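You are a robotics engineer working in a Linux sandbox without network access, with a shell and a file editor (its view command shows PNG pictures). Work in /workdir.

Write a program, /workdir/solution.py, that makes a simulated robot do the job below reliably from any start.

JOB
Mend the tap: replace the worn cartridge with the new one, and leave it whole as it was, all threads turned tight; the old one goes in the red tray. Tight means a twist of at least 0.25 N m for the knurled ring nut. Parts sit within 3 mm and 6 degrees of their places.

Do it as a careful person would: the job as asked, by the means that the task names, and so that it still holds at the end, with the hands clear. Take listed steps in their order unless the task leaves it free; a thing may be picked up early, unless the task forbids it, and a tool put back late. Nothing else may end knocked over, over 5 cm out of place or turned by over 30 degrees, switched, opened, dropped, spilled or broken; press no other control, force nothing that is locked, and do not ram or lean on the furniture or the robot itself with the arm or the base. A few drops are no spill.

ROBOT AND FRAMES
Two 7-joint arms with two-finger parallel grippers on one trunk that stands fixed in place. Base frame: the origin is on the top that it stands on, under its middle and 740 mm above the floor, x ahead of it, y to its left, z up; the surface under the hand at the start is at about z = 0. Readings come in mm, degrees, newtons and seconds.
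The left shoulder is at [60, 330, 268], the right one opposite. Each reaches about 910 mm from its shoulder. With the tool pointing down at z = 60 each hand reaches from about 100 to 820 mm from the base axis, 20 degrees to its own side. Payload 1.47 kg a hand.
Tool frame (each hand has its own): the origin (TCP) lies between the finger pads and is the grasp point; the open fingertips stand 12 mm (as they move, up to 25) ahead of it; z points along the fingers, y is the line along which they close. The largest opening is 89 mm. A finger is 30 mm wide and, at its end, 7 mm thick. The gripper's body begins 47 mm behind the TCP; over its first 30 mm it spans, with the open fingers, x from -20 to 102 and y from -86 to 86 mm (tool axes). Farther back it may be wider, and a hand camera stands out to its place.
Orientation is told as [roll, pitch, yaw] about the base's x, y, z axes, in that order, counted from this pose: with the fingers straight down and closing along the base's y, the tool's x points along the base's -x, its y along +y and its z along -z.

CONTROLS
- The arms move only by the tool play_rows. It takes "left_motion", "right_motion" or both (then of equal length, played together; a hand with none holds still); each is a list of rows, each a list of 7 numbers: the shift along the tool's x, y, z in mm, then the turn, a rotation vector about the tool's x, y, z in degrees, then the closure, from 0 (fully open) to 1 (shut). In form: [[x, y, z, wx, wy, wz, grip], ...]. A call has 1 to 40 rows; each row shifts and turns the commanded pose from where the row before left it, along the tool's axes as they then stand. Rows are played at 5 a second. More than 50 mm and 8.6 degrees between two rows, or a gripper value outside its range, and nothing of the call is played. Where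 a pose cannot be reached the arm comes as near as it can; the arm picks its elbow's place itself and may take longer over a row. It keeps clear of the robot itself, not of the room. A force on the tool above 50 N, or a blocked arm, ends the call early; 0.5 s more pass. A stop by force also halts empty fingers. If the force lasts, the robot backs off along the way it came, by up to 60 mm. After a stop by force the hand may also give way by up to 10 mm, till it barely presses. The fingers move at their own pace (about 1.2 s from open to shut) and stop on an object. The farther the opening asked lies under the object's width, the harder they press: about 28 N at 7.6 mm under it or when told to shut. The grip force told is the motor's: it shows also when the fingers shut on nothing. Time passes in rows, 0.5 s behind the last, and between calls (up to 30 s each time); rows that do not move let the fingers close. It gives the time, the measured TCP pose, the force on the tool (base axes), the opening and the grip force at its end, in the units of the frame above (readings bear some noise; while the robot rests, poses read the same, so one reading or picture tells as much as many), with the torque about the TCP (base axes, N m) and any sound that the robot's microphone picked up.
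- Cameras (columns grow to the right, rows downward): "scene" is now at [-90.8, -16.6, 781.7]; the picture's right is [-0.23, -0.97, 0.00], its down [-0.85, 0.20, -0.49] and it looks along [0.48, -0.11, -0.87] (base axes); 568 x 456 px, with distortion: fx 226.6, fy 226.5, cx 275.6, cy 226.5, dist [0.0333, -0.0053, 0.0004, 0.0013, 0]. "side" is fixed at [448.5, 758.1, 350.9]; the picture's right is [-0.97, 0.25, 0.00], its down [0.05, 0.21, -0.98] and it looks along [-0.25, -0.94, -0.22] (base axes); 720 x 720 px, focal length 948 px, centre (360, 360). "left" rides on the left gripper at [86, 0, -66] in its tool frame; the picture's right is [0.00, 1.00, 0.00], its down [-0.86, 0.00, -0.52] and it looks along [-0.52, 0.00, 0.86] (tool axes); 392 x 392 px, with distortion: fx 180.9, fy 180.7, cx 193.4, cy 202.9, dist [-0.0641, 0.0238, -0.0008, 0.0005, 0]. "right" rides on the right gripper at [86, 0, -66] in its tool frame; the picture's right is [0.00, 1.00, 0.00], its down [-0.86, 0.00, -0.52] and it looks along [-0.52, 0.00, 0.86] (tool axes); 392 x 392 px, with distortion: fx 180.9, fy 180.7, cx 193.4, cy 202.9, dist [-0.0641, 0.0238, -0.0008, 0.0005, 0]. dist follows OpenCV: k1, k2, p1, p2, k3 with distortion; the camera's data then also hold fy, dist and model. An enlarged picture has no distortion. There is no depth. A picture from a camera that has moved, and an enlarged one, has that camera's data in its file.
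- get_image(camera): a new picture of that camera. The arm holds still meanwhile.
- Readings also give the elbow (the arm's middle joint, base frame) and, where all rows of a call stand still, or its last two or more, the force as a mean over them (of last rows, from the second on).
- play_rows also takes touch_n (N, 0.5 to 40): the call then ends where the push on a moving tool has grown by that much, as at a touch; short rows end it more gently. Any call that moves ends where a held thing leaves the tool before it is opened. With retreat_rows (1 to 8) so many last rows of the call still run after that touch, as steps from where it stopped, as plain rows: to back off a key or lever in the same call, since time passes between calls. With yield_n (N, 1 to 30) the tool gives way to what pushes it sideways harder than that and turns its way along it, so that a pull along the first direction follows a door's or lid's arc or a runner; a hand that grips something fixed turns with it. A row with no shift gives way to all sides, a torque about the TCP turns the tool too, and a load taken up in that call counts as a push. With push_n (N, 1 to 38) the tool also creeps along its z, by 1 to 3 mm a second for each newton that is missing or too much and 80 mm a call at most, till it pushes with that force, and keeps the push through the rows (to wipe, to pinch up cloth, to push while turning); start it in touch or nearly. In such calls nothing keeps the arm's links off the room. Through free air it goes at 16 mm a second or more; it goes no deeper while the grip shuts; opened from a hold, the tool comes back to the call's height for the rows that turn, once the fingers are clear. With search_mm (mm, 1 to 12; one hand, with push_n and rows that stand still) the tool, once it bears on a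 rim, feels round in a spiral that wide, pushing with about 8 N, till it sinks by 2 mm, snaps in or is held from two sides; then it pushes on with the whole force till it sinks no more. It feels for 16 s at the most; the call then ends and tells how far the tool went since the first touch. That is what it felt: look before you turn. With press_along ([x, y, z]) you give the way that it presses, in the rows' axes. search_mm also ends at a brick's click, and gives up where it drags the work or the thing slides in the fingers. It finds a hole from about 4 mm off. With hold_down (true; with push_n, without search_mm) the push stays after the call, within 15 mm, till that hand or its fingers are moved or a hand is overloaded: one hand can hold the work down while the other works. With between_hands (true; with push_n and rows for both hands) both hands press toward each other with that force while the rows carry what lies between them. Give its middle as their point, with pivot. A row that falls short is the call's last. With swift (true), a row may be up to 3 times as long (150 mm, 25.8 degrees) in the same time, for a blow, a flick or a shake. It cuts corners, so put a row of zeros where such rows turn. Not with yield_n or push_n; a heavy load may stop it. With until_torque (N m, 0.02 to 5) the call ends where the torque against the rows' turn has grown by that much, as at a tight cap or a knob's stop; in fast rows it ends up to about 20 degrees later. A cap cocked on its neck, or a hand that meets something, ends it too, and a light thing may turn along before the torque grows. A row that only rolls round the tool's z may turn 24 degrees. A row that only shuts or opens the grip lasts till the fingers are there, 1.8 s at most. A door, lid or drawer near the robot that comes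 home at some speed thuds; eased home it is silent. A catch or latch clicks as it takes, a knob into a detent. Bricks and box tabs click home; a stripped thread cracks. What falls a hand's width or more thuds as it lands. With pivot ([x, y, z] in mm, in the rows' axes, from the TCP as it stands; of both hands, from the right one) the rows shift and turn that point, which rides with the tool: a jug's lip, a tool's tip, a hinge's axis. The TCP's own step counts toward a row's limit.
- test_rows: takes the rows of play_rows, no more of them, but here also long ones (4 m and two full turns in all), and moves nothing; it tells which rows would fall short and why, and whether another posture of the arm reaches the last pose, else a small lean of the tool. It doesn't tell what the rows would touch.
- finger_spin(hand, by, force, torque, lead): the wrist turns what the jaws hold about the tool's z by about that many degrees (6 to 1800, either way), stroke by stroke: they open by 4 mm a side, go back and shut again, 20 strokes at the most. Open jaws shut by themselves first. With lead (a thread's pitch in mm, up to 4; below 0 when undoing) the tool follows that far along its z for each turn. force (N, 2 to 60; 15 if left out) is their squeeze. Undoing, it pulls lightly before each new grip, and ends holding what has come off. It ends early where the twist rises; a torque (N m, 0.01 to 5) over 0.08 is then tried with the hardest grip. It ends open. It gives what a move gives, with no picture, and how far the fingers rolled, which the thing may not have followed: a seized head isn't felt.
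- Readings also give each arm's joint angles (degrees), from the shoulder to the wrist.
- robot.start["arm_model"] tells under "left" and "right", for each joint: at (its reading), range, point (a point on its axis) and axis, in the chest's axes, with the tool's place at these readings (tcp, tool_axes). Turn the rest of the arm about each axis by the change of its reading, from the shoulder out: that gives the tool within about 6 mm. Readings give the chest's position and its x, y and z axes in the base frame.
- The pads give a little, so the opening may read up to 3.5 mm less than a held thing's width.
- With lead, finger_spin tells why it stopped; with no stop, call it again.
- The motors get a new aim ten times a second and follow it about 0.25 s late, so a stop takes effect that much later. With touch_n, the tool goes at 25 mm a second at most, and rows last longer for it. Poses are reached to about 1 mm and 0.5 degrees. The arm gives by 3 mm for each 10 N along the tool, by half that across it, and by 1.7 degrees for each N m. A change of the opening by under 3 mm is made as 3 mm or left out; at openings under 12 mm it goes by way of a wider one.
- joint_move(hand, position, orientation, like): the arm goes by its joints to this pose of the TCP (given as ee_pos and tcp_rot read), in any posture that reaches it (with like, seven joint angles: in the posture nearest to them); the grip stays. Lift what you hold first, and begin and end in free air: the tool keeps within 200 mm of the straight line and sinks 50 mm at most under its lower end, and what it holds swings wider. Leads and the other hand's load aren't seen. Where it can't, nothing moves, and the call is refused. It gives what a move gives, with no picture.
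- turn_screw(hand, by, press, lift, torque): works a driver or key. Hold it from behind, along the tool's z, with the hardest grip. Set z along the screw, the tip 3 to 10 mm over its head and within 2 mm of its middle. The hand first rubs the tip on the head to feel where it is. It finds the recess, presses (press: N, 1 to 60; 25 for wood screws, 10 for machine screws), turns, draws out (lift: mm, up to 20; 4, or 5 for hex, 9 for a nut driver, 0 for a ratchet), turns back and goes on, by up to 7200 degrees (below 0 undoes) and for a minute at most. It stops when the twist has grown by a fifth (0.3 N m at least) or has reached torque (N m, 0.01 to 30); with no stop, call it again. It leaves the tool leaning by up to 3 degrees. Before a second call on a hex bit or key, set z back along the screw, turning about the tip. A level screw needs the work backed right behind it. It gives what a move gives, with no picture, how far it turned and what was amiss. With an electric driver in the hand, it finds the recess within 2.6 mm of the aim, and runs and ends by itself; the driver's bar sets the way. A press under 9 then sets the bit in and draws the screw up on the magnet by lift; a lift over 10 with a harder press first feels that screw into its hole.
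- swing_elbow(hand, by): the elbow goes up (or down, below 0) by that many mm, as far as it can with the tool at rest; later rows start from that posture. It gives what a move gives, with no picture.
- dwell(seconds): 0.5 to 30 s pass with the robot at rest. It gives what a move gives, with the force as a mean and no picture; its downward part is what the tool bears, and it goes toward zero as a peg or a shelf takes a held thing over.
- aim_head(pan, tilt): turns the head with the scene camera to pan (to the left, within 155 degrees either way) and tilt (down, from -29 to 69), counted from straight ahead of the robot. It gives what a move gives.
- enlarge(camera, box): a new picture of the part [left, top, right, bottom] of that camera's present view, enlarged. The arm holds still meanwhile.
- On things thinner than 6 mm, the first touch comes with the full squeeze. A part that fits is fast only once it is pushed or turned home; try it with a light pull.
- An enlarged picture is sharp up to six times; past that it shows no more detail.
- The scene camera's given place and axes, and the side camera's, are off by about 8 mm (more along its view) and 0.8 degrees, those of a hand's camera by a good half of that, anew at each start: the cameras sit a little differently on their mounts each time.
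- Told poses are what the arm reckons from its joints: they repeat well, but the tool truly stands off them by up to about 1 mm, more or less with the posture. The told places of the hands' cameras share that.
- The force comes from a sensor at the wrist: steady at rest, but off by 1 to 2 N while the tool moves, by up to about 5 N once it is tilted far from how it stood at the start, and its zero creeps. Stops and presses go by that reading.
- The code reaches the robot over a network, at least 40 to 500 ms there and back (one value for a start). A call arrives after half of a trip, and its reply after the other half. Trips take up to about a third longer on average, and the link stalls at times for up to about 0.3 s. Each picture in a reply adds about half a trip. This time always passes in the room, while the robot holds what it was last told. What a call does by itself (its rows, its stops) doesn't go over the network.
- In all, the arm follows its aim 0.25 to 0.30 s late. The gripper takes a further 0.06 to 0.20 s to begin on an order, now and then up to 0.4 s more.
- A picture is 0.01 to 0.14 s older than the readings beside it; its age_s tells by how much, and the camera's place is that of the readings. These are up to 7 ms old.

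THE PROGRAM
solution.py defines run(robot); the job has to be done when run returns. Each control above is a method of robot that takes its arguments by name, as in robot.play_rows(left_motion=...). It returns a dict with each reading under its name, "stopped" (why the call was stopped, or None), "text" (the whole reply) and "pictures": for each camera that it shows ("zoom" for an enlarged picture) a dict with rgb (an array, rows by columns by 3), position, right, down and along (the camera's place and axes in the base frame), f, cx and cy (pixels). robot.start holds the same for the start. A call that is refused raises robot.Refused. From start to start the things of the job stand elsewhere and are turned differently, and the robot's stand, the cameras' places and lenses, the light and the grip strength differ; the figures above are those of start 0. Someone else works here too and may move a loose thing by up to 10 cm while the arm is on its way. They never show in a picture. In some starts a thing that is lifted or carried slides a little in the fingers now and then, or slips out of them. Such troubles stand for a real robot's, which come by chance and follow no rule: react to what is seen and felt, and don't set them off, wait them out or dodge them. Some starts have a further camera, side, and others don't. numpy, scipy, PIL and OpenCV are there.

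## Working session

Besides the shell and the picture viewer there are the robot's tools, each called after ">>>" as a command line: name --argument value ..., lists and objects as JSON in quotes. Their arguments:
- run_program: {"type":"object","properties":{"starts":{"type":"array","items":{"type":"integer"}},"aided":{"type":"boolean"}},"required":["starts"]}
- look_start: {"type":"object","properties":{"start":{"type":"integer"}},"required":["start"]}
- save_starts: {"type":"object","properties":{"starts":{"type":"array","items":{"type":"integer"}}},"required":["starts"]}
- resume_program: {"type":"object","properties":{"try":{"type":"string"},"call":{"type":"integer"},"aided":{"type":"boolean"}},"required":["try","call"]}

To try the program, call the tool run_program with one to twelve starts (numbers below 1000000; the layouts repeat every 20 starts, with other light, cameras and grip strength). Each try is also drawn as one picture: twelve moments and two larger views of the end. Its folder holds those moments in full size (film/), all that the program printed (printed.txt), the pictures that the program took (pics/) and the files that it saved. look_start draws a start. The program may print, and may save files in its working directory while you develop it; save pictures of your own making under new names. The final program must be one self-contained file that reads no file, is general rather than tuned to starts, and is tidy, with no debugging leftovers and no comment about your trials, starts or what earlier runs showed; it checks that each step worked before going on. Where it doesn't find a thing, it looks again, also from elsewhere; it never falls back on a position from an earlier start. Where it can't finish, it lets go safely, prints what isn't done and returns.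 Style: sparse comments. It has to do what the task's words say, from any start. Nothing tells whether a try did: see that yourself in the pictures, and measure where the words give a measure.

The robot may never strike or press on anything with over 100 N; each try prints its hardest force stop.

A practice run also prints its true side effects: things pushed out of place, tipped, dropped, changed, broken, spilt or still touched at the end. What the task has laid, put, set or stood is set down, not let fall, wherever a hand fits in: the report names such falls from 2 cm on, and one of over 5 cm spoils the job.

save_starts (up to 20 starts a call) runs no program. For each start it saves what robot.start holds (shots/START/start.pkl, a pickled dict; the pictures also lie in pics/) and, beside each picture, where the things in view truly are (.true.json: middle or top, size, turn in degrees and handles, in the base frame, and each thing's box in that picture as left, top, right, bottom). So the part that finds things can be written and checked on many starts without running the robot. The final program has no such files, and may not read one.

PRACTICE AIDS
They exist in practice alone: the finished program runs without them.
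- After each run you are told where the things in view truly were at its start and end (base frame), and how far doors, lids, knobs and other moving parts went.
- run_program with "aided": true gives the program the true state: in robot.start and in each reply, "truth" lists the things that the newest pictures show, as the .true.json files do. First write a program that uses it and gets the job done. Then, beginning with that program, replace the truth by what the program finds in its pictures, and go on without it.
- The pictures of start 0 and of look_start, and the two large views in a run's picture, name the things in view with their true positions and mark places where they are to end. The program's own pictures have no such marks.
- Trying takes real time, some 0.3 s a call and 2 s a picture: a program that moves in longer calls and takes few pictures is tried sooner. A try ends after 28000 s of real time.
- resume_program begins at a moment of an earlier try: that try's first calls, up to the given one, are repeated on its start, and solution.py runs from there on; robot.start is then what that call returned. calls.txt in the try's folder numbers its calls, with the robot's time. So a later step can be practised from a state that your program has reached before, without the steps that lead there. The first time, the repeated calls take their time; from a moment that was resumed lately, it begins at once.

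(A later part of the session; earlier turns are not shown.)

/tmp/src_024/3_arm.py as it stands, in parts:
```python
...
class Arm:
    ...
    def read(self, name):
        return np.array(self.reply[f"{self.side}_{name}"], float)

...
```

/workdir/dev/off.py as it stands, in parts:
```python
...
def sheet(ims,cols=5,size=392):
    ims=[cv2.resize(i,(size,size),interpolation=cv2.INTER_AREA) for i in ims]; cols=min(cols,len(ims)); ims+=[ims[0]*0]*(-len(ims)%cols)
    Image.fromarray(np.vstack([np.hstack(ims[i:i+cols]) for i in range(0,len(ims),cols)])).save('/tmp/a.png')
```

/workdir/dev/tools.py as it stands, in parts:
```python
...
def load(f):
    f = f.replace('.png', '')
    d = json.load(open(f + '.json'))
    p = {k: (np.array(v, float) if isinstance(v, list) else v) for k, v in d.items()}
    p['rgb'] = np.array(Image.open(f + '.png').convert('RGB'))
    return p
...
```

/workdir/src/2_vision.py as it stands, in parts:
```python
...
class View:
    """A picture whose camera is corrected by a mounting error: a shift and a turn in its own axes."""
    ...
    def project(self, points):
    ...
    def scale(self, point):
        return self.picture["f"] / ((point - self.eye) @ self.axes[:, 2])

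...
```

```bash
cd /workdir; grep -n "####\|!!\|^transfer" runs/025_start14/log.txt | cut -c1-150; W=200 ./lg 025_start14 1 1000 | grep -v "  approach\|stow" | awk '/DROP new/{f=1} f' | grep -v "identify.*-> 0\.[0-3]" | head -70
```

```text
24:transfer lever #80 t=94 at l [365.7 124.9 113.7 116.3   0.1   0. ] F=[ 0.   0.  -0.2] w=60.5 [55s]
35:transfer dome #106 t=131 at l [314.9  25.   85.3 159.9  -0.3  -0.1] F=[ 0.  -0.3 -0.1] w=70.7 [46s]
49:#### DROP ring nut transfer:ring/park:ring/approach #180 t=264 at l [280.  230.7 197.4 222.1  -0.3   0.1] F=[-0.2  0.1 -0.1] w=0.0
51:!! ring nut: the held thing left the tool
139:!! ring nut: stopped in row 6 (left hand): the held thing left the tool; the commanded pose is now the measured one
173:transfer ring nut #571 t=802 at l [314.7 274.7  84.  227.6   0.3   0. ] F=[-0.4  0.3  0.1] w=63.4 [777s]
184:transfer worn cartridge #598 t=840 at l [127.  -41.2 131.2 160.1   0.3  -0.1] F=[-0.6  0.   0. ] w=40.3 [37s]
194:#### DROP new cartridge transfer:new/mount:new/approach #620 t=864 at l [229.    2.7 146.4 183.6   0.1  -0.2] F=[-0.4  0.1  0. ] w=0.0
196:!! new cartridge: the held thing left the tool
246:!! new cartridge: it is not where it was
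290:!! new cartridge: stopped in row 6 (left hand): the held thing left the tool; the commanded pose is now the measured one
322:transfer new cartridge #986 t=1348 at l [220.7 149.8 205.2   0.2   0.    0.4] F=[-0.7  0.3 -0.1] w=40.6 [490s]
333:#### DROP ring nut transfer:ring/mount:ring #1008 t=1383 at l [220.5 150.7 159.1 211.5  -0.2  -0.1] F=[-1.   0.5  0.3] w=22.1
335:!! ring nut: the held thing left the tool
338:!! ring nut: stopped in row 7 (left hand): the held thing left the tool; the commanded pose is now the measured one
384:transfer ring nut #1187 t=1682 at l [219.4 150.2 204.9  85.7   0.1   0.1] F=[-0.5  0.4 -0.5] w=63.4 [384s]
403:transfer dome #1231 t=1742 at l [221.1 149.2 205.  134.7   0.4   0. ] F=[-0.8  0.3 -0.1] w=70.1 [61s]
421:transfer lever #1275 t=1799 at l [220.4 150.5 205.  180.8   0.5   0.1] F=[-0.6  0.3 -0.2] w=60.5 [58s]
#### DROP new cartridge transfer:new/mount:new/approach #620 t=864 at l [229.    2.7 146.4 183.6   0.1  -0.2] F=[-0.4  0.1  0. ] w=0.0
!! new cartridge: the held thing left the tool
      release new cartridge #622 t=868 at l [229.    2.7 146.3 183.6   0.1  -0.2] F=[-0.3  0.  -0.2] w=40.6 
    free_hands  #625 t=869 at l [229.    3.6 205.6 183.6   0.2  -0.1] F=[-0.6  0.3  0. ] w=40.6 
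      identify new cartridge at [203.9  40.6   0. ] [0.25, 0.52] -> 0.52 (array([203.3,  64. ,  26.1]), 73, 95) TILTED [204.0, 64.0, 26.0] 73 yaw 9.0 z [-4.0, 56.0] 
    search new cartridge {'name': 'new cartridge', 'centre': [204.0, 64.0, 26.0], 'size': [30.0, 33.0, 78.0], 'yaw': 9.0, 'tilt': 73, 'foot_top_z': [-4.0, 56.0]} [114s]
        sight new cartridge [0.58] [206.9  25.6  14.8] 133.5 TILTED [204.0, 64.0, 26.0] 73 yaw 9.0 z [-4.0, 56.0] 
      grasp new cartridge #725 t=995 at l [205.6  39.9  27.2  94.7  -0.1   0.1] F=[-0.7  0.2  0.4] w=28.8 
    retrieve new cartridge #726 t=997 at l [205.9  40.1  66.8  94.7  -0.1   0.1] F=[-0.6  0.6 -0.4] w=28.8 
        release new cartridge #741 t=1025 at l [300.5 -94.6  28.3 119.3  16.9   0. ] F=[-0.7  0.5  0. ] w=40.3 
        sight new cartridge [0.62] [ 309.  -109.6   14.7] -149.8 TILTED [291.0, -76.0, 17.0] 90 yaw 29.0 z [-3.0, 36.0] 
    free_hands  #746 t=1028 at l [299.7 -93.9 205.1 119.2  17.    0. ] F=[-0.1  0.6 -0.2] w=40.3 [33s]
      identify new cartridge at [289.5 -76.7   0. ] [0.57, 0.59] -> 0.57 (array([290.1, -76. ,  14.9]), 90, 119) TILTED [291.0, -76.0, 17.0] 90 yaw 29.0 z [-3.0, 36.0] 
    search new cartridge {'name': 'new cartridge', 'centre': [291.0, -76.0, 17.0], 'size': [30.0, 33.0, 78.0], 'yaw': 29.0, 'tilt': 90, 'foot_top_z': [-3.0, 36.0]} 
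        sight new cartridge [0.06] None None  
      grasp RAISED Mishap('it is not where it was') #759 t=1043 at l [300.9 -97.1  87.1 119.4   0.1  -0.1] F=[-0.4  0.4 -0.1] w=40.3 [0.06]
!! new cartridge: it is not where it was
    free_hands  #763 t=1047 at l [300.7 -96.9 204.3 119.4   0.   -0.1] F=[-0.7  0.8  0. ] w=40.3 
      identify new cartridge at [ 271.7 -162.8    0. ] [0.62, 0.64] -> 0.62 (array([ 244.4, -149.5,   14.9]), 90, 139) TILTED [245.0, -150.0, 17.0] 90 yaw 49.0 z [-3.0, 36.0] 
    search new cartridge {'name': 'new cartridge', 'centre': [245.0, -150.0, 17.0], 'size': [30.0, 33.0, 78.0], 'yaw': 49.0, 'tilt': 90, 'foot_top_z': [-3.0, 36.0]} [48s]
        sight new cartridge [0.67] [ 273.3 -175.4   14.9] 144.8 TILTED [245.0, -150.0, 17.0] 90 yaw 49.0 z [-3.0, 36.0] 
      grasp new cartridge #818 t=1109 at l [ 262.4 -165.    27.   138.9    0.1   -0.1] F=[-0.6  0.4  0.2] w=28.8 
      hand_over new cartridge #841 t=1146 at r [ 290.2 -100.8  330.2 -180.1    0.2  -89.8] F=[ 0.6 -0.9 -0.1] w=22.1 [37s]
    retrieve new cartridge #841 t=1146 at r [ 290.2 -100.8  330.2 -180.1    0.2  -89.8] F=[ 0.6 -0.9 -0.1] w=22.1 [50s]
        release new cartridge #857 t=1183 at r [ 265.2  -49.9   67.5 -156.3   -0.2    0. ] F=[ 0.4 -1.   0.6] w=40.3 
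        sight new cartridge [0.69] [262.6 -55.6   0.1] -66.3 err [-2.7 -6.1  0.1] -164.3deg 
    free_hands  #865 t=1152 at l [288.9 399.5 330.4 180.2  -0.1  -0.3] F=[-0.4  0.2  0. ] w=48.3 [46s]
      identify new cartridge at [263.8 -51.    0. ] [0.69, 0.71] -> 0.69 (array([265. , -50.1,  38.9]), 0, 0) err [-0.2 -0.6  0. ] -95.3deg 
    search new cartridge {'name': 'new cartridge', 'centre': [265.0, -48.0, 39.0], 'size': [30.0, 33.0, 78.0], 'yaw': -172.0, 'tilt': 0, 'foot_top_z': [0.0, 78.0]} 
  recover new cartridge #875 t=1207 at l [264.2 -50.4 200.1  29.9   0.1  -0.1] F=[-0.6  0.2  0.1] w=48.6 [159s]
      sight new cartridge [0.84] [265.6 -50.3   0. ] 2.7 err [ 0.4 -0.8  0. ] -95.3deg 
    find_lug new cartridge err [ 0.4 -0.8  0. ] 1.7deg 
      sight new cartridge [0.72] [265.2 -49.9   0. ] 99.7 err [ 0.  -0.4  0. ] 1.7deg 
    grasp new cartridge #893 t=1230 at l [265.5 -49.5  67.   -5.3   0.2  -0.1] F=[-0.4  0.2  0.1] w=21.1 
   #894 play_rows ['stopped in row 6 (left hand): the held thing left the tool; the commanded pose is now the measured one']
  take RAISED Mishap('stopped in row 6 (left hand): the held thing left the tool; the commanded pose is now the measured one') #894 t=1232 at l [265.5 -49.4 105.5  -5.3   0.2  -0.2] F=[-0.6  0.4 -0.6]
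!! new cartridge: stopped in row 6 (left hand): the held thing left the tool; the commanded pose is now the measured one
        release new cartridge #908 t=1258 at l [265.2 -50.1  97.5 178.4   0.2  -0.2] F=[-0.9  0.4 -0.1] w=40.6 
        sight new cartridge [0.67] [267.6 -55.4   0. ] -76.6 err [-0.1 -0.8  0. ] -0.6deg 
    free_hands  #913 t=1260 at l [265.3 -48.6 205.2 178.4   0.2  -0.1] F=[-0.9  0.4  0.3] w=40.6 [34s]
      identify new cartridge at [266.3 -56.    0. ] [0.68, 0.7] -> 0.68 (array([267.4, -55.1,  38.9]), 0, 0) err [-0.2 -0.6  0. ] 78.2deg 
    search new cartridge {'name': 'new cartridge', 'centre': [268.0, -56.0, 39.0], 'size': [30.0, 33.0, 78.0], 'yaw': 14.0, 'tilt': 0, 'foot_top_z': [0.0, 78.0]} 
  recover new cartridge #922 t=1270 at l [265.7 -54.7 199.9  29.9   0.1  -0.3] F=[-0.9  0.3  0.2] w=40.6 [43s]
      sight new cartridge [0.84] [268.3 -55.5   0. ] 2.2 err [ 0.7 -0.9  0. ] 78.2deg 
    find_lug new cartridge err [ 0.7 -0.9  0. ] -1.8deg 
      sight new cartridge [0.64] [267.3 -55.5   0. ] -77.8 err [-0.3 -0.9  0. ] -1.8deg 
    grasp new cartridge #938 t=1288 at l [266.9 -55.3  66.8 117.3  -0.4   0. ] F=[-0.5  0.5  0. ] w=21.1 
      sight new cartridge [0.58] [267.6 -56.3  39.2] -77.8 err [-0.1 -0.8  0.2] -0.8deg 
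      sight new cartridge [0.58] [267.7 -56.6  39.6] -77.8 err [ 0.  -1.   0.6] -0.8deg 
    inspect new cartridge hold [ -1.7  -0.3 -66.8] 165.9 err [ 0.  -1.   0.6] 0.2deg 
      sight new cartridge [0.57] [219.8 149.4 132.5] -179.8 err [-0.7 -0.6  0.5] 0.2deg 
      sight new cartridge [0.57] [220.3 149.5 132. ] -179.8 err [-0.2 -0.5 -0. ] 0.2deg 
    inspect new cartridge hold [ -0.7  -0.5 -66.8] 165.9 err [-0.2 -0.5 -0. ] 0.2deg 
    bear  to 148.8 dF [-0.3  3.2  7.8] #967 t=1324 at l [220.4 150.  148.9  13.8  -0.6  -0.1] F=[-1.1  3.7  7.5] w=21.1 [24s]
    release new cartridge #969 t=1327 at l [220.7 149.6 150.5  13.7  -0.5  -0.1] F=[-0.5  0.3  0.1] w=40.3 
      bear  to 180.8 dF [-3.3  3.  25.2] #979 t=1341 at l [220.9 147.8 184.6  13.7  -0.5  -0.3] F=[-4.   3.6 25.3] w=4.5 
    press new cartridge #981 t=1345 at l [221.  147.9 194.8  13.7  -0.5  -0.2] F=[-0.7  0.5 -0.2] w=40.6 [15s]
      sight new cartridge [0.62] [220.1 149.6  82. ] 180.0 err [ 0.6 -0.3  0. ] 1.0deg 
    check_seat new cartridge #986 t=1348 at l [220.7 149.8 205.2   0.2   0.    0.4] F=[-0.7  0.3 -0.1] w=40.6 
transfer new cartridge #986 t=1348 at l [220.7 149.8 205.2   0.2   0.    0.4] F=[-0.7  0.3 -0.1] w=40.6 [490s]
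      sight ring nut [0.85] [315.  274.1   0. ] 92.5 err [1.  0.1 0. ] 
    grasp ring nut #998 t=1367 at l [315.1 274.4  24.1 227.1   0.1  -0.3] F=[-0.7  0.2 -0.2] w=43.5 
      sight ring nut [0.76] [315.6 274.7  41.3] 92.5 err [1.6 0.7 1.3] 
      sight ring nut [0.74] [314.5 273.6  40. ] 92.5 err [ 0.5 -0.4  0. ] 
    inspect ring nut hold [  0.8   0.3 -24.1] -134.6 err [ 0.5 -0.4  0. ] 
      sight ring nut [0.75] [220.9 150.2 174.6] 76.9 err [0.9 0.2 1.6] 
      sight ring nut [0.73] [220.2 149.7 173.7] 76.9 err [ 0.2 -0.3  0.7] 
    inspect ring nut hold [  0.8   0.5 -24.1] -134.6 err [ 0.2 -0.3  0.7] 
#### DROP ring nut transfer:ring/mount:ring #1008 t=1383 at l [220.5 150.7 159.1 211.5  -0.2  -0.1] F=[-1.   0.5  0.3] w=22.1
  mount RAISED Mishap('the held thing left the tool') #1008 t=1383 at l [220.5 150.7 159.1 211.5  -0.2  -0.1] F=[-1.   0.5  0.3] w=22.1 [0.73]
```

```bash
cd /workdir; W=220 ./lg 025_start14 1 1000 | grep -v "  approach\|stow" | awk '/DROP ring nut transfer:ring\/mount/{f=1} f' | grep -v "identify.*-> 0\.[0-3]" | head -42; echo; W=130 ./lg 025_start14 50 120 | grep -v "  approach\|stow" | cut -c1-150 | head -50
```

```text
#### DROP ring nut transfer:ring/mount:ring #1008 t=1383 at l [220.5 150.7 159.1 211.5  -0.2  -0.1] F=[-1.   0.5  0.3] w=22.1
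  mount RAISED Mishap('the held thing left the tool') #1008 t=1383 at l [220.5 150.7 159.1 211.5  -0.2  -0.1] F=[-1.   0.5  0.3] w=22.1 [0.73]
!! ring nut: the held thing left the tool
   #1012 play_rows ['heard: thud, thud', 'stopped in row 7 (left hand): the held thing left the tool; the commanded pose is now the measured one']
!! ring nut: stopped in row 7 (left hand): the held thing left the tool; the commanded pose is now the measured one
      release ring nut #1014 t=1395 at l [263.9 207.7 205.  163.7   0.1  -0.1] F=[-0.7  0.3  0.1] w=63.4 
    free_hands  #1017 t=1396 at l [263.9 207.7 205.  163.7   0.1  -0.1] F=[-0.6  0.3  0.2] w=63.4 
      identify ring nut at [260.3 204.6   7.6] [0.77, 0.82] -> 0.77 (array([230. , 203.6,  23.9]), 180, -6) TILTED [231.0, 204.0, 27.0] 180 yaw -37.0 z [18.0, 36.0] 
    search ring nut {'name': 'knurled ring nut', 'centre': [231.0, 204.0, 27.0], 'size': [44.0, 44.0, 18.0], 'yaw': -37.0, 'tilt': 180, 'foot_top_z': [18.0, 36.0]} 
        sight ring nut [0.67] [230.6 202.5  32.8] 173.5 TILTED [231.0, 204.0, 27.0] 180 yaw -37.0 z [18.0, 36.0] 
      grasp ring nut #1039 t=1426 at l [230.6 202.5  45.5 248.7 -21.9   0.1] F=[-0.9  0.6  0. ] w=45.1 
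      hand_over ring nut #1065 t=1469 at r [ 289.6 -100.4  328.7 -180.   -30.   -90.3] F=[ 1.4 -0.9  0.6] w=45.1 [58s]
    retrieve ring nut #1065 t=1469 at r [ 289.6 -100.4  328.7 -180.   -30.   -90.3] F=[ 1.4 -0.9  0.6] w=45.1 [75s]
        release ring nut #1078 t=1504 at r [ 265.1  -50.    28.  -156.1   -0.1    0.1] F=[ 1.1 -1.6  0.8] w=63.7 
        sight ring nut [0.88] [262.7 -55.9   0.1] 8.9 err [-2.3 -5.9  0.1] 
    free_hands  #1086 t=1476 at l [290.3 399.9 330.8 179.7  -0.1   0.1] F=[-0.8  0.  -0.2] w=65.6 [46s]
      identify ring nut at [264.9 -50.1   0. ] [0.92, 0.91] -> 0.92 (array([264.6, -50.3,   8.9]), 0, 0) err [-0.4 -0.3  0. ] 
    search ring nut {'name': 'knurled ring nut', 'centre': [265.0, -50.0, 9.0], 'size': [44.0, 44.0, 18.0], 'yaw': -141.0, 'tilt': 0, 'foot_top_z': [0.0, 18.0]} 
  recover ring nut #1097 t=1530 at l [265.5 -50.  200.2  30.1  -0.2   0. ] F=[-0.8  0.4  0.1] w=65.6 [149s]
      sight ring nut [0.88] [265.1 -50.5   0. ] 2.1 err [ 0.1 -0.5  0. ] 
    grasp ring nut #1108 t=1548 at l [265.2 -50.1  24.1 197.    0.   -0.2] F=[-0.7  0.3  0. ] w=44.8 
      sight ring nut [0.8] [265.8 -50.5  41.5] 2.1 err [ 0.8 -0.5  1.5] 
      sight ring nut [0.77] [264.6 -50.9  40.3] 2.1 err [-0.4 -0.9  0.3] 
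    inspect ring nut hold [  0.6   0.4 -24.1] 165.1 err [-0.4 -0.9  0.3] 
      sight ring nut [0.79] [221.4 150.1 175.2] 16.5 err [1.4 0.1 1.2] 
      sight ring nut [0.78] [220.8 149.7 174.5] 16.5 err [ 0.8 -0.3  0.5] 
    inspect ring nut hold [  0.1   0.6 -24.1] 165.1 err [ 0.8 -0.3  0.5] 
    bear  to 136.2 dF [-1.2  2.5  6.2] #1119 t=1565 at l [220.  150.  136.4 211.3   0.1  -0.2] F=[-2.1  3.   4.8] w=44.5 
    regrip  #1127 t=1581 at l [220.5 150.1 135.7 211.4   0.   -0.3] F=[-1.5  4.3  1.1] w=45.1 
    regrip  #1132 t=1594 at l [220.2 149.9 134.9 211.4   0.2  -0.3] F=[-1.1  4.8  1.4] w=44.8 
    regrip  #1138 t=1608 at l [220.  149.8 134.  211.3   0.   -0.1] F=[-4.1  2.3 -0.2] w=44.2 
    regrip  #1144 t=1622 at l [220.5 150.1 133.4 211.3   0.1   0. ] F=[-0.9  0.8  0. ] w=45.1 
    regrip  #1151 t=1637 at l [220.3 150.3 133.1 211.8  -0.2   0.3] F=[-0.8  0.6  0.2] w=44.8 
    regrip  #1156 t=1650 at l [220.1 150.  132.5 211.9  -0.2   0.3] F=[ 0.7 -0.7 -0.2] w=44.2 
    snug  True T [0.23, 0.23, 0.28, 0.28, 0.32, 0.31, 0.31, 0.29, 0.33, 0.32, 0.35, 0.32, 0.37, 0.36, 0.37, 0.36, 0.37, 0.35, 0.35, 0.35, 0.36, 0.35, 0.34, 0.33, 0.58, 0.57] #1184 t=1679 at l [220.1 149.8 131.8  86.7   0
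    release ring nut #1185 t=1681 at l [220.1 149.8 131.8  85.7   0.1   0.1] F=[-0.7  0.4 -0.3] w=63.4 
      sight ring nut [0.72] [220.5 149.4 108. ] 180.0 err [ 0.5 -0.6  0. ] 
    check_seat ring nut #1187 t=1682 at l [219.4 150.2 204.9  85.7   0.1   0.1] F=[-0.5  0.4 -0.5] w=63.4 
transfer ring nut #1187 t=1682 at l [219.4 150.2 204.9  85.7   0.1   0.1] F=[-0.5  0.4 -0.5] w=63.4 [384s]
      sight dome [0.61] [315.   24.3   0. ] -155.1 err [ 0.  -0.7  0. ] 
    grasp dome #1197 t=1695 at l [315.6  24.4  25.3 130.1   0.1  -0.1] F=[-0.6  0.5  0.2] w=51.5 
      sight dome [0.64] [315.   23.5  39.7] -155.1 err [-0.  -1.5  0.7] 

!! ring nut: the held thing left the tool
      release ring nut #182 t=268 at l [280.  230.7 197.3 222.1  -0.3   0.1] F=[-0.3 -0.1  0. ] w=63.4 
    free_hands  #186 t=269 at l [279.8 230.4 205.7 222.1  -0.2   0.1] F=[-0.4 -0.1 -0.2] w=63.4 
      identify ring nut at [283.  223.5   1.9] [0.49, 0.55] -> 0.49 (array([271.6, 196.2,  22.9]), 85, 176) err [  59.5   45.6 -15
      identify ring nut at [298.6 277.9   0. ] [0.07, 0.09] -> 0.07  
      identify ring nut at [231.8 229.2   1.4] [0.54, 0.41] -> 0.54 (array([270.1, 196.3,  22.2]), 90, -177) err [  58.    46.7 -1
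      identify ring nut at [266.8 175.8  10.7] [0.42, 0.46] -> 0.42 (array([267.8, 148.2,  37.2]), 90, -175) err [  55.7   -1.1 -1
      identify ring nut at [330.7 180.4   0. ] [0.35, 0.54] -> 0.54 (array([349.7, 154.2,  36.5]), 100, 34) err [ 121.5   -0.8 -13
      identify ring nut at [189.2 223.5   3.3] [0.4, 0.41] -> 0.40  
      identify ring nut at [219.9 178.5  15. ] [0.28, 0.28] -> 0.00  
      identify ring nut at [267.3 131.5  10.8] [0.45, 0.47] -> 0.45 (array([268.6, 131. ,  37.2]), 90, 178) err [  56.5  -19.3 -13
      identify ring nut at [351.1 145.    0. ] [0.4, 0.53] -> 0.00  
      identify ring nut at [175.2 179.4  12.4] [0.38, 0.49] -> 0.00  
      identify ring nut at [155.3 214.6   1.1] [0.36, 0.41] -> 0.36  
      identify ring nut at [131.4 273.5   0. ] [0.34, 0.55] -> 0.00  
      identify ring nut at [133.4 325.    0. ] [0.34, 0.61] -> 0.00  
      identify ring nut at [274.2  92.3   6.5] [0.4, 0.46] -> 0.40  
      identify ring nut at [ 87.  257.3   0. ] [0.34, 0.54] -> 0.00  
      identify ring nut at [ 51.7 253.7   0. ] [0.33, 0.58] -> 0.00  
      identify ring nut at [228.6 111.3  15. ] [0.48, 0.5] -> 0.48 (array([203.1,  88.3,  22.9]), 85, 87) err [ -18.4  -70.5 -152.
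      identify ring nut at [173.4 137.4  10.6] [0.28, 0.42] -> 0.42 (array([170. , 106.7,  35.5]), 74, 1) err [ -59.6  -43.3 -141.
      identify ring nut at [134.1 153.4   0. ] [0.68, 0.72] -> 0.68 (array([156. , 145.6,  37.9]), 85, -89) err [ -65.1    4.5 -13
      identify ring nut at [227.8  71.7   2.1] [0.24, 0.29] -> 0.24  
      identify ring nut at [181.1  90.3   8.2] [0.33, 0.37] -> 0.33  
      identify ring nut at [341.6  32.7   0. ] [0.43, 0.73] -> 0.00  
      identify ring nut at [391.6 108.9   0. ] [0.35, 0.39] -> 0.00  
      identify ring nut at [396.  168.6   0. ] [0.35, 0.57] -> 0.00  
      identify ring nut at [324.4 424.2   0. ] [0.85, 0.86] -> 0.85 (array([324.1, 439.2,   8.9]), 180, -7) err [ 103.1  289.2 -15
    search ring nut {'name': 'knurled ring nut', 'centre': [221.0, 150.0, 184.0], 'size': [44.0, 44.0, 18.0], 'yaw': 113.0, 'tilt'
        sight ring nut [0.77] [324.2 439.3  17.8] 172.5 err [ 103.2  289.3 -157.2] 
      grasp ring nut #466 t=636 at l [324.6 439.5  27.1 202.8  -0.2  -0.4] F=[-0.3  0.2  0.1] w=45.1 
   #469 play_rows ['stopped in row 6 (left hand): the held thing left the tool; the commanded pose is now the measured one']
      hand_over RAISED Mishap('stopped in row 6 (left hand): the held thing left the tool; the commanded pose is now the measured 
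!! ring nut: stopped in row 6 (left hand): the held thing left the tool; the commanded pose is now the measured one
      release ring nut #471 t=644 at l [325.2 439.2 147.  202.8  -0.2   0.1] F=[-0.4  0.3 -0.2] w=63.4 
    free_hands  #474 t=645 at l [324.8 439.1 205.3 202.8  -0.1   0.1] F=[-0.4  0.2  0.1] w=63.4 
      identify ring nut at [325.1 438.1   0. ] [0.83, 0.85] -> 0.83 (array([324.8, 439.3,   8.9]), 180, -6) TILTED [325.0, 440.0, 
    search ring nut {'name': 'knurled ring nut', 'centre': [325.0, 440.0, 9.0], 'size': [44.0, 44.0, 18.0], 'yaw': -125.0, 'tilt':
        sight ring nut [0.79] [325.4 439.2  17.8] 174.3 TILTED [325.0, 440.0, 9.0] 180 yaw -125.0 z [0.0, 18.0] 
      grasp ring nut #494 t=670 at l [325.8 439.3  27.1 204.4   0.1   0.1] F=[-0.6  0.2  0.2] w=43.5 
      hand_over ring nut #515 t=708 at r [ 289.1 -100.   328.8 -180.1  -45.1  -90.2] F=[ 1.  -0.4  0.2] w=43.5 [57s]
    retrieve ring nut #515 t=708 at r [ 289.1 -100.   328.8 -180.1  -45.1  -90.2] F=[ 1.  -0.4  0.2] w=43.5 [73s]
        release ring nut #530 t=742 at r [ 414.9   24.9   24.5 -135.     0.1   -0.1] F=[ 0.5 -0.1  0. ] w=63.4 
        sight ring nut [0.87] [415.3  19.    0.1] -15.0 err [ 0.3 -6.   0.1] 
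    free_hands  #537 t=713 at l [290.2 400.1 329.8 179.9   0.    0.1] F=[-0.7  0.3 -0.1] w=63.4 [58s]
      identify ring nut at [414.3  24.6   0. ] [0.91, 0.91] -> 0.91 (array([414.9,  24.8,   8.9]), 0, 0) err [-0.1 -0.2  0. ] 
    search ring nut {'name': 'knurled ring nut', 'centre': [415.0, 25.0, 9.0], 'size': [44.0, 44.0, 18.0], 'yaw': -75.0, 'tilt': 0
  recover ring nut #546 t=765 at l [414.5  24.2 200.9  59.9   0.1   0. ] F=[-0.5  0.3 -0.3] w=63.4 [155s]
      sight ring nut [0.91] [415.2  24.8   0. ] 0.1 err [ 0.2 -0.2  0. ] 
    grasp ring nut #558 t=782 at l [415.1  24.5  24.1 135.2   0.1   0. ] F=[-0.7  0.3  0.3] w=43.5 
```

```bash
cd /workdir; W=230 ./lg 025_start2 1 1000 | awk '/DROP/{f=1} f' | grep -v "identify.*-> 0\.[0-4]" > /tmp/l2; grep -n "!!\|search lever\|identify" /tmp/l2 | cut -c1-230 | head -12; grep -n -B9 -A3 "blocked" /tmp/l2 | head -30 | cut -c1-250; grep -i "hardest\|stops so" runs/025_start2/*.txt | head -3; echo; W=230 ./lg 025_start13 1 1000 | awk '/DROP/{f=1} f' | grep -v "identify.*-> 0\.[0-3]\|  approach l" | head -24
```

```text
3:!! lever: the held thing left the tool
9:      identify lever at [204.6 137.    6.6] [0.52, 0.58] -> 0.52 (array([216. , 152.2,  20.9]), 90, 1) TILTED [327.0, -44.0, 17.0] 90 yaw 151.0 z [-10.0, 44.0] [32s]
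89:    search lever {'name': 'mixer lever', 'centre': [327.0, -44.0, 17.0], 'size': [42.0, 109.0, 27.0], 'yaw': 151.0, 'tilt': 90, 'foot_top_z': [-10.0, 44.0]} [1443s]
93:!! lever: the hand has no room
139:!! lever: stopped in row 6 (left hand): the arm was blocked (upper arm on something outside); the commanded pose is now the measured one
146:!! lever: the hand has no room
153:!! lever: the hand has no room
160:!! lever: the hand has no room
167:!! lever: the hand has no room
174:!! lever: the hand has no room
176:!! Stopped: the lever could not be handled. Not done: take the lever off, take the dome off, unscrew the ring nut, put the worn cartridge in the tray, fit the new cartridge, tighten the ring nut, snap the dome on, snap the lev
128-      approach lever [188. 276. 200. 150.   0.   0.] strain -7 room 24 q [ 18.7 -80.4   2.9 170.3   2.8  90.1 -10.9] [16s]
129-        approach lever [168.7 480.2 200.  180.    0.    0. ] strain -54 room 56 q [-43.9 -65.2  -8.3 166.3  -7.7  78.8 -46. ] 
130-      approach lever [156. 452. 200. 180.   0.   0.] strain -52 room 26 q [-43.5 -74.9  -6.3 169.1  -6.1  85.8 -44.8] 
131-        approach lever [311.3 359.3 200.  120.    0.    0. ] strain -67 room 31 q [-11.4 -44.7   4.3 158.4   3.5  66.2 -69.8] 
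132-      approach lever [200.  409.2 200.  150.    0.    0. ] strain -59 room 28 q [-26.7 -72.5  -2.2 168.6  -2.   84.1 -57.2] 
133-        approach lever [265.6 152.6 200.  240.    0.    0. ] strain 101 room 52 q [  0.9 -48.1  34.6 154.1  26.7  70.7  76. ] 
134-      approach lever [236.  465.2 200.  150.    0.    0. ] strain -68 room 77 q [-22.5 -54.5 -12.8 162.1 -11.   72.1 -56.7] [16s]
135-        approach lever [129.  501.4 200.  180.    0.    0. ] strain -68 room 47 q [-58.8 -65.2  -7.4 166.4  -6.9  78.8 -60.7] 
136-      approach lever [-117.2  344.   200.   420.     0.     0. ] strain 65 room 41 q [-155.3  -69.2  -16.1  166.5  -14.9   82.3   80.8] 
137:   #724 play_rows ['the left upper arm leant on something, up to 42 N', 'stopped in row 6 (left hand): the arm was blocked (upper arm on something outside); the commanded pose is now the measured one']
138:        approach RAISED Mishap('stopped in row 6 (left hand): the arm was blocked (upper arm on something outside); the commanded pose is now the measured one') #724 t=1651 at l [155.2  77.6 290.  386.8   0.1  -0.2] F=[ 0.7 -0.7 -
139:!! lever: stopped in row 6 (left hand): the arm was blocked (upper arm on something outside); the commanded pose is now the measured one
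140-   #725 play_rows ['the left upper arm leant on something, up to 7 N']
141-   #726 play_rows ['the left upper arm leant on something, up to 7 N']
142-   #728 play_rows ['the left upper arm leant on something, up to 7 N']

#### DROP lever transfer:lever/park:lever #68 t=90 at l [290.1 250.4  99.1 130.5   0.1  -0.1] F=[-0.7  0.2  0.1] w=0.0
  park RAISED Mishap('the held thing left the tool') #68 t=90 at l [290.1 250.4  99.1 130.5   0.1  -0.1] F=[-0.7  0.2  0.1] w=0.0 []
!! lever: the held thing left the tool
      release lever #70 t=95 at l [290.1 250.4  99.  130.5   0.1  -0.1] F=[-0.5  0.1 -0.2] w=60.7 
      stow  right [ 469.6 -405.1  330.   -39.8    0.     0. ] q [  18.1  -13.5  -25.1  112.9   -5.8   79.5 -145.4] left [289.4 250.7 205.9 130.4   0.2  -0.2] q [ 25.8 -48.   -5.9 158.9  -4.7  68.8 -26. ] right [ 469.6 -405.1  330.
    free_hands  #73 t=97 at l [289.4 250.7 205.9 130.4   0.2  -0.2] F=[-0.7 -0.4  0. ] w=60.7 
      identify lever at [320.  160.8   4.9] [0.49, 0.49] -> 0.49 (array([315.9, 148.3,  20.9]), 90, 2) TILTED [282.0, 299.0, 17.0] 90 yaw 17.0 z [-10.0, 44.0] [31s]
      identify lever at [322.5 117.8   8.4] [0.5, 0.51] -> 0.50 (array([316.1, 148.5,  20.9]), 90, 2) TILTED [282.0, 299.0, 17.0] 90 yaw 17.0 z [-10.0, 44.0] [34s]
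      identify lever at [289.2  62.2  15. ] [0.43, 0.42] -> 0.43 (array([238.7,  44.2,  20.9]), 90, -90) TILTED [282.0, 299.0, 17.0] 90 yaw 17.0 z [-10.0, 44.0] [26s]
      identify lever at [666.2 330.2   0. ] [0.2, 0.52] -> 0.52 (array([717.1, 355.8,  22.7]), 75, -1) TILTED [282.0, 299.0, 17.0] 90 yaw 17.0 z [-10.0, 44.0] 
      identify lever at [ 142.  -109.9    4. ] [0.49, 0.7] -> 0.49 (array([ 137. , -115.7,   20.9]), 90, 136) TILTED [282.0, 299.0, 17.0] 90 yaw 17.0 z [-10.0, 44.0] [29s]
      identify lever at [ 110.5 -142.9    0. ] [0.42, 0.45] -> 0.42 (array([ 137.8, -116. ,   24.9]), 90, 136) TILTED [282.0, 299.0, 17.0] 90 yaw 17.0 z [-10.0, 44.0] [29s]
      identify lever at [677.7 196.    0. ] [0.33, 0.65] -> 0.65 (array([714.6, 227.6,  20.6]), 78, 1) TILTED [282.0, 299.0, 17.0] 90 yaw 17.0 z [-10.0, 44.0] 
    search lever {'name': 'mixer lever', 'centre': [282.0, 299.0, 17.0], 'size': [42.0, 109.0, 27.0], 'yaw': 17.0, 'tilt': 90, 'foot_top_z': [-10.0, 44.0]} [1230s]
        approach RAISED NoRoom('the hand has no room') #420 t=1004 at l [578.  369.2 290.3 209.7   0.    0. ] F=[-1.2 -0.4  0.8] w=60.7 []
      stow  left [290.4 400.4 329.9 180.2   0.1   0. ] q [-10.3 -47.4  -4.2 138.3  -3.   88.9 -12.9] left [290.4 400.4 329.9 180.2   0.1   0. ] q [-10.3 -47.4  -4.2 138.3  -3.   88.9 -12.9] right [ 469.6 -405.1  330.   -39.8    0.
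        approach RAISED NoRoom('the hand has no room') #425 t=98 at r [ 469.6 -405.1  330.   -39.8    0.     0. ] F=[-0.1  0.3 -0.2] w=0.0 []
!! lever: the hand has no room
      stow  right [ 470.1 -404.7  330.1  -40.4    0.     0. ] q [  18.   -13.5  -25.   112.9   -5.7   79.5 -144.9] left [290.4 400.4 329.9 180.2   0.1   0. ] q [-10.3 -47.4  -4.2 138.3  -3.   88.9 -12.9] right [ 470.1 -404.7  330.
    free_hands  #429 t=1020 at l [290.4 400.4 329.9 180.2   0.1   0. ] F=[-0.8 -0.7  0.2] w=60.7 
      identify lever at [322.5 162.1   3.8] [0.46, 0.58] -> 0.46 (array([317.6, 148.7,  20.9]), 90, -3) TILTED [282.0, 299.0, 17.0] 90 yaw 17.0 z [-10.0, 44.0] [25s]
      identify lever at [321.7 118.7   8.8] [0.48, 0.51] -> 0.48 (array([316. , 148.7,  20.9]), 90, 2) TILTED [282.0, 299.0, 17.0] 90 yaw 17.0 z [-10.0, 44.0] [28s]
      identify lever at [293.6 284.    0. ] [0.43, 0.44] -> 0.43 (array([313.1, 309.1,  20.9]), 90, -72) TILTED [282.0, 299.0, 17.0] 90 yaw 17.0 z [-10.0, 44.0] 
      left_on_tap lever False [0.18] False {'name': 'mixer lever', 'centre': [282.0, 299.0, 17.0], 'size': [42.0, 109.0, 27.0], 'yaw': 17.0, 'tilt': 90, 'foot_top_z': [-10.0, 44.0]} 
```

```bash
cd /workdir; W=210 ./lg 025_start10 1 1000 | awk '/DROP ring/{f=1} f' | grep -v "identify.*-> 0\.[0-3]\|stow" | head -26; head -14 runs/025_start10/log.txt | grep lay_out | tail -1 | cut -c1-200; grep -h "^transfer\|release" runs/025_start10/log.txt | cut -c1-100 | head -12
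```

```text
#### DROP ring nut transfer:ring/park:ring/approach #265 t=467 at l [250.3  96.7 197.6 142.2  -0.2   0.2] F=[ 1.  -0.3  0.4] w=0.0
    approach RAISED Mishap('the held thing left the tool') #265 t=467 at l [250.3  96.7 197.6 142.2  -0.2   0.2] F=[ 1.  -0.3  0.4] w=0.0 []
!! ring nut: the held thing left the tool
      release ring nut #267 t=472 at l [250.3  96.7 197.5 142.2  -0.2   0.2] F=[ 1.  -0.6  0.4] w=63.6 
    free_hands  #270 t=473 at l [250.4  96.9 205.8 142.2  -0.2   0.2] F=[ 0.8 -0.6  0.2] w=63.6 
      approach ring nut [251.5  96.  200.  120.    0.    0. ] strain -9 room 78 q [ 35.2 -33.1  14.3 150.7   8.6  61.8 -16.8] 
        approach ring nut [246.4 106.2 200.  210.    0.    0. ] strain 80 room 41 q [ 34.3 -35.9  14.5 152.5   9.3  62.8  71.7] 
      identify ring nut at [246.4 106.2   0. ] [0.63, 0.62] -> 0.63 (array([272.2, 155. ,  22.9]), 85, 178) err [  59.1  -46.3 -151.9] 
      approach ring nut [236.  32. 200. 120.   0.   0.] strain -1 room 128 q [ 54.3 -22.5   4.9 143.7   2.   58.7  -2.3] 
        approach ring nut [229.8  24.4 200.   30.    0.    0. ] strain -89 room 114 q [ 69.7 -21.8  -8.2 143.   -3.8  58.6 -85.9] 
      identify ring nut at [229.8  24.4   0.6] [0.43, 0.63] -> 0.63 (array([193. ,  51.5,  37.8]), 73, 79) err [ -30.7 -157.9 -138.7] 
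      approach ring nut [200.  64. 200. 120.   0.   0.] strain 2 room 89 q [ 53.8 -33.    7.7 151.2   4.6  61.4  -1.9] 
        approach ring nut [198.5  56.9 200.   30.    0.    0. ] strain -87 room 83 q [ 72.7 -31.7  -8.9 150.3  -5.4  61.1 -82.3] 
      identify ring nut at [198.5  56.9   1.5] [0.51, 0.64] -> 0.64 (array([179.3,  58. ,  27.2]), 79, 78) err [ -44.5 -151.6 -148.5] 
      approach ring nut [232. -24. 200. 120.   0.   0.] strain 4 room 126 q [ 57.5 -12.8   6.3 135.1   1.5  57.6   2.7] 
        approach ring nut [227.6 -27.4 200.   30.    0.    0. ] strain -85 room 118 q [ 68.5 -12.5  -3.4 134.9  -1.1  57.6 -84.2] 
      approach ring nut [300.  16. 200. 120.   0.   0.] strain -7 room 149 q [ 52.5 -12.4   0.  134.9   0.1  57.4  -7.4] 
        approach ring nut [309.5  23.5 200.  210.    0.    0. ] strain 81 room 131 q [ 45.  -12.7   5.6 135.1   1.2  57.2  79.5] 
      approach ring nut [304.  60. 200. 120.   0.   0.] strain -12 room 134 q [ 52.8 -18.8  -4.7 140.6  -1.8  58.1 -10.8] 
        approach ring nut [318.4  69.6 200.  210.    0.    0. ] strain 75 room 101 q [ 39.8 -18.3   5.1 140.2   1.7  57.7  73.6] 
      identify ring nut at [318.4  69.6   0. ] [0.81, 0.81] -> 0.81 (array([337.5,  84.9,   8.9]), 180, -6) err [ 115.5 -116.1 -156.2] 
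    search ring nut {'name': 'knurled ring nut', 'centre': [222.0, 201.0, 183.0], 'size': [44.0, 44.0, 18.0], 'yaw': 112.0, 'tilt': 1, 'foot_top_z': [174.0, 193.0]} [81s]
        approach ring nut [337.5  84.9  27.   54.3   0.    0. ] strain -84 room 4 q [ 58.7  -4.7 -17.6 148.1  -2.3  36.4 -82.6] 
        sight ring nut [0.78] [336.6  84.5  17.8] 174.3 err [ 114.6 -116.5 -156.2] 
      grasp RAISED Mishap('the hand met something') #333 t=566 at l [337.   84.2  39.1  54.3   0.1  -0.1] F=[0.  0.1 1.8] w=63.6 [0.78]
!! ring nut: the hand met something
  lay_out  views 3 tap (array([221. , 201.2,   0. ]), -180) [1.  1.2] tray [164. -12.   0.] [-1.  0.] leaflet [414.1 217.    0. ] new [316. 199.   0.] [ -3. -11.] 
    release lever #77 t=112 at l [340.3  25.   23.8 132.6   0.   -0.2] F=[0.  0.  0.2] w=60.4 
transfer lever #79 t=114 at l [339.9  25.3  84.4 132.6   0.1  -0.3] F=[0.2 0.1 0.1] w=60.4 [50s]
      release dome #96 t=146 at l [314.4 324.7 115.6 239.1  -0.4  -0.2] F=[-0.2 -0.1  0.4] w=70.4 
      release dome #155 t=253 at r [ 290.9  -50.1   56.4 -159.8    0.    -0.1] F=[ 0.3  0.2 -0.3] w=
    release dome #191 t=317 at l [316.5 325.4  25.7 239.   -0.2  -0.1] F=[ 0.8 -0.2  0.4] w=70.4 
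transfer dome #193 t=319 at l [315.6 325.7  85.7 239.1  -0.1  -0.1] F=[ 0.6 -0.1  0.4] w=70.4 [235s]
      release ring nut #267 t=472 at l [250.3  96.7 197.5 142.2  -0.2   0.2] F=[ 1.  -0.6  0.4] w=63
transfer RAISED GiveUp('the ring nut could not be handled') #461 t=768 at l [338.   83.9  34.4 226.2
```

```bash
cd /workdir; cat > /tmp/h9.py <<'E'
exec(open('/workdir/dev/off.py').read())
ims=[]
for run,c in (('025_start2',(327,-44,17)),('025_start13',(282,299,17))):
    L=pickle.load(open(f'/workdir/runs/{run}/log.pkl','rb')); n=0
    for i,r in enumerate(L):
        if 'search' not in r['tag']: continue
        v=View(r['pic'],r['error'],r['green']); u=v.project(np.array(c)); d=np.linalg.norm(v.eye-c)
        h,w=v.picture['rgb'].shape[:2]
        if 20<u[0]<w-20 and 20<u[1]<(h-20 if r['kind']=='enlarge' else 260) and d<420 and n<10:
            s=int(80*v.scale(np.array(c))); im=np.pad(v.picture['rgb'],((400,400),(400,400),(0,0))); x,y=np.int32(u)+400
            im=cv2.resize(im[y-s:y+s,x-s:x+s],(300,300),interpolation=cv2.INTER_CUBIC); cv2.putText(im,f"{run[4:]} {i} {r['kind']} d{d:.0f}",(4,16),0,.5,(255,255,0)); ims.append(im); n+=1
L=pickle.load(open('/workdir/runs/025_start10/log.pkl','rb'))
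for i,r in list(enumerate(L))[-5:]: ims.append(r['pic']['rgb'])
sheet(ims,5,300)
E
python3 /tmp/h9.py
```

```text
(no output)
```

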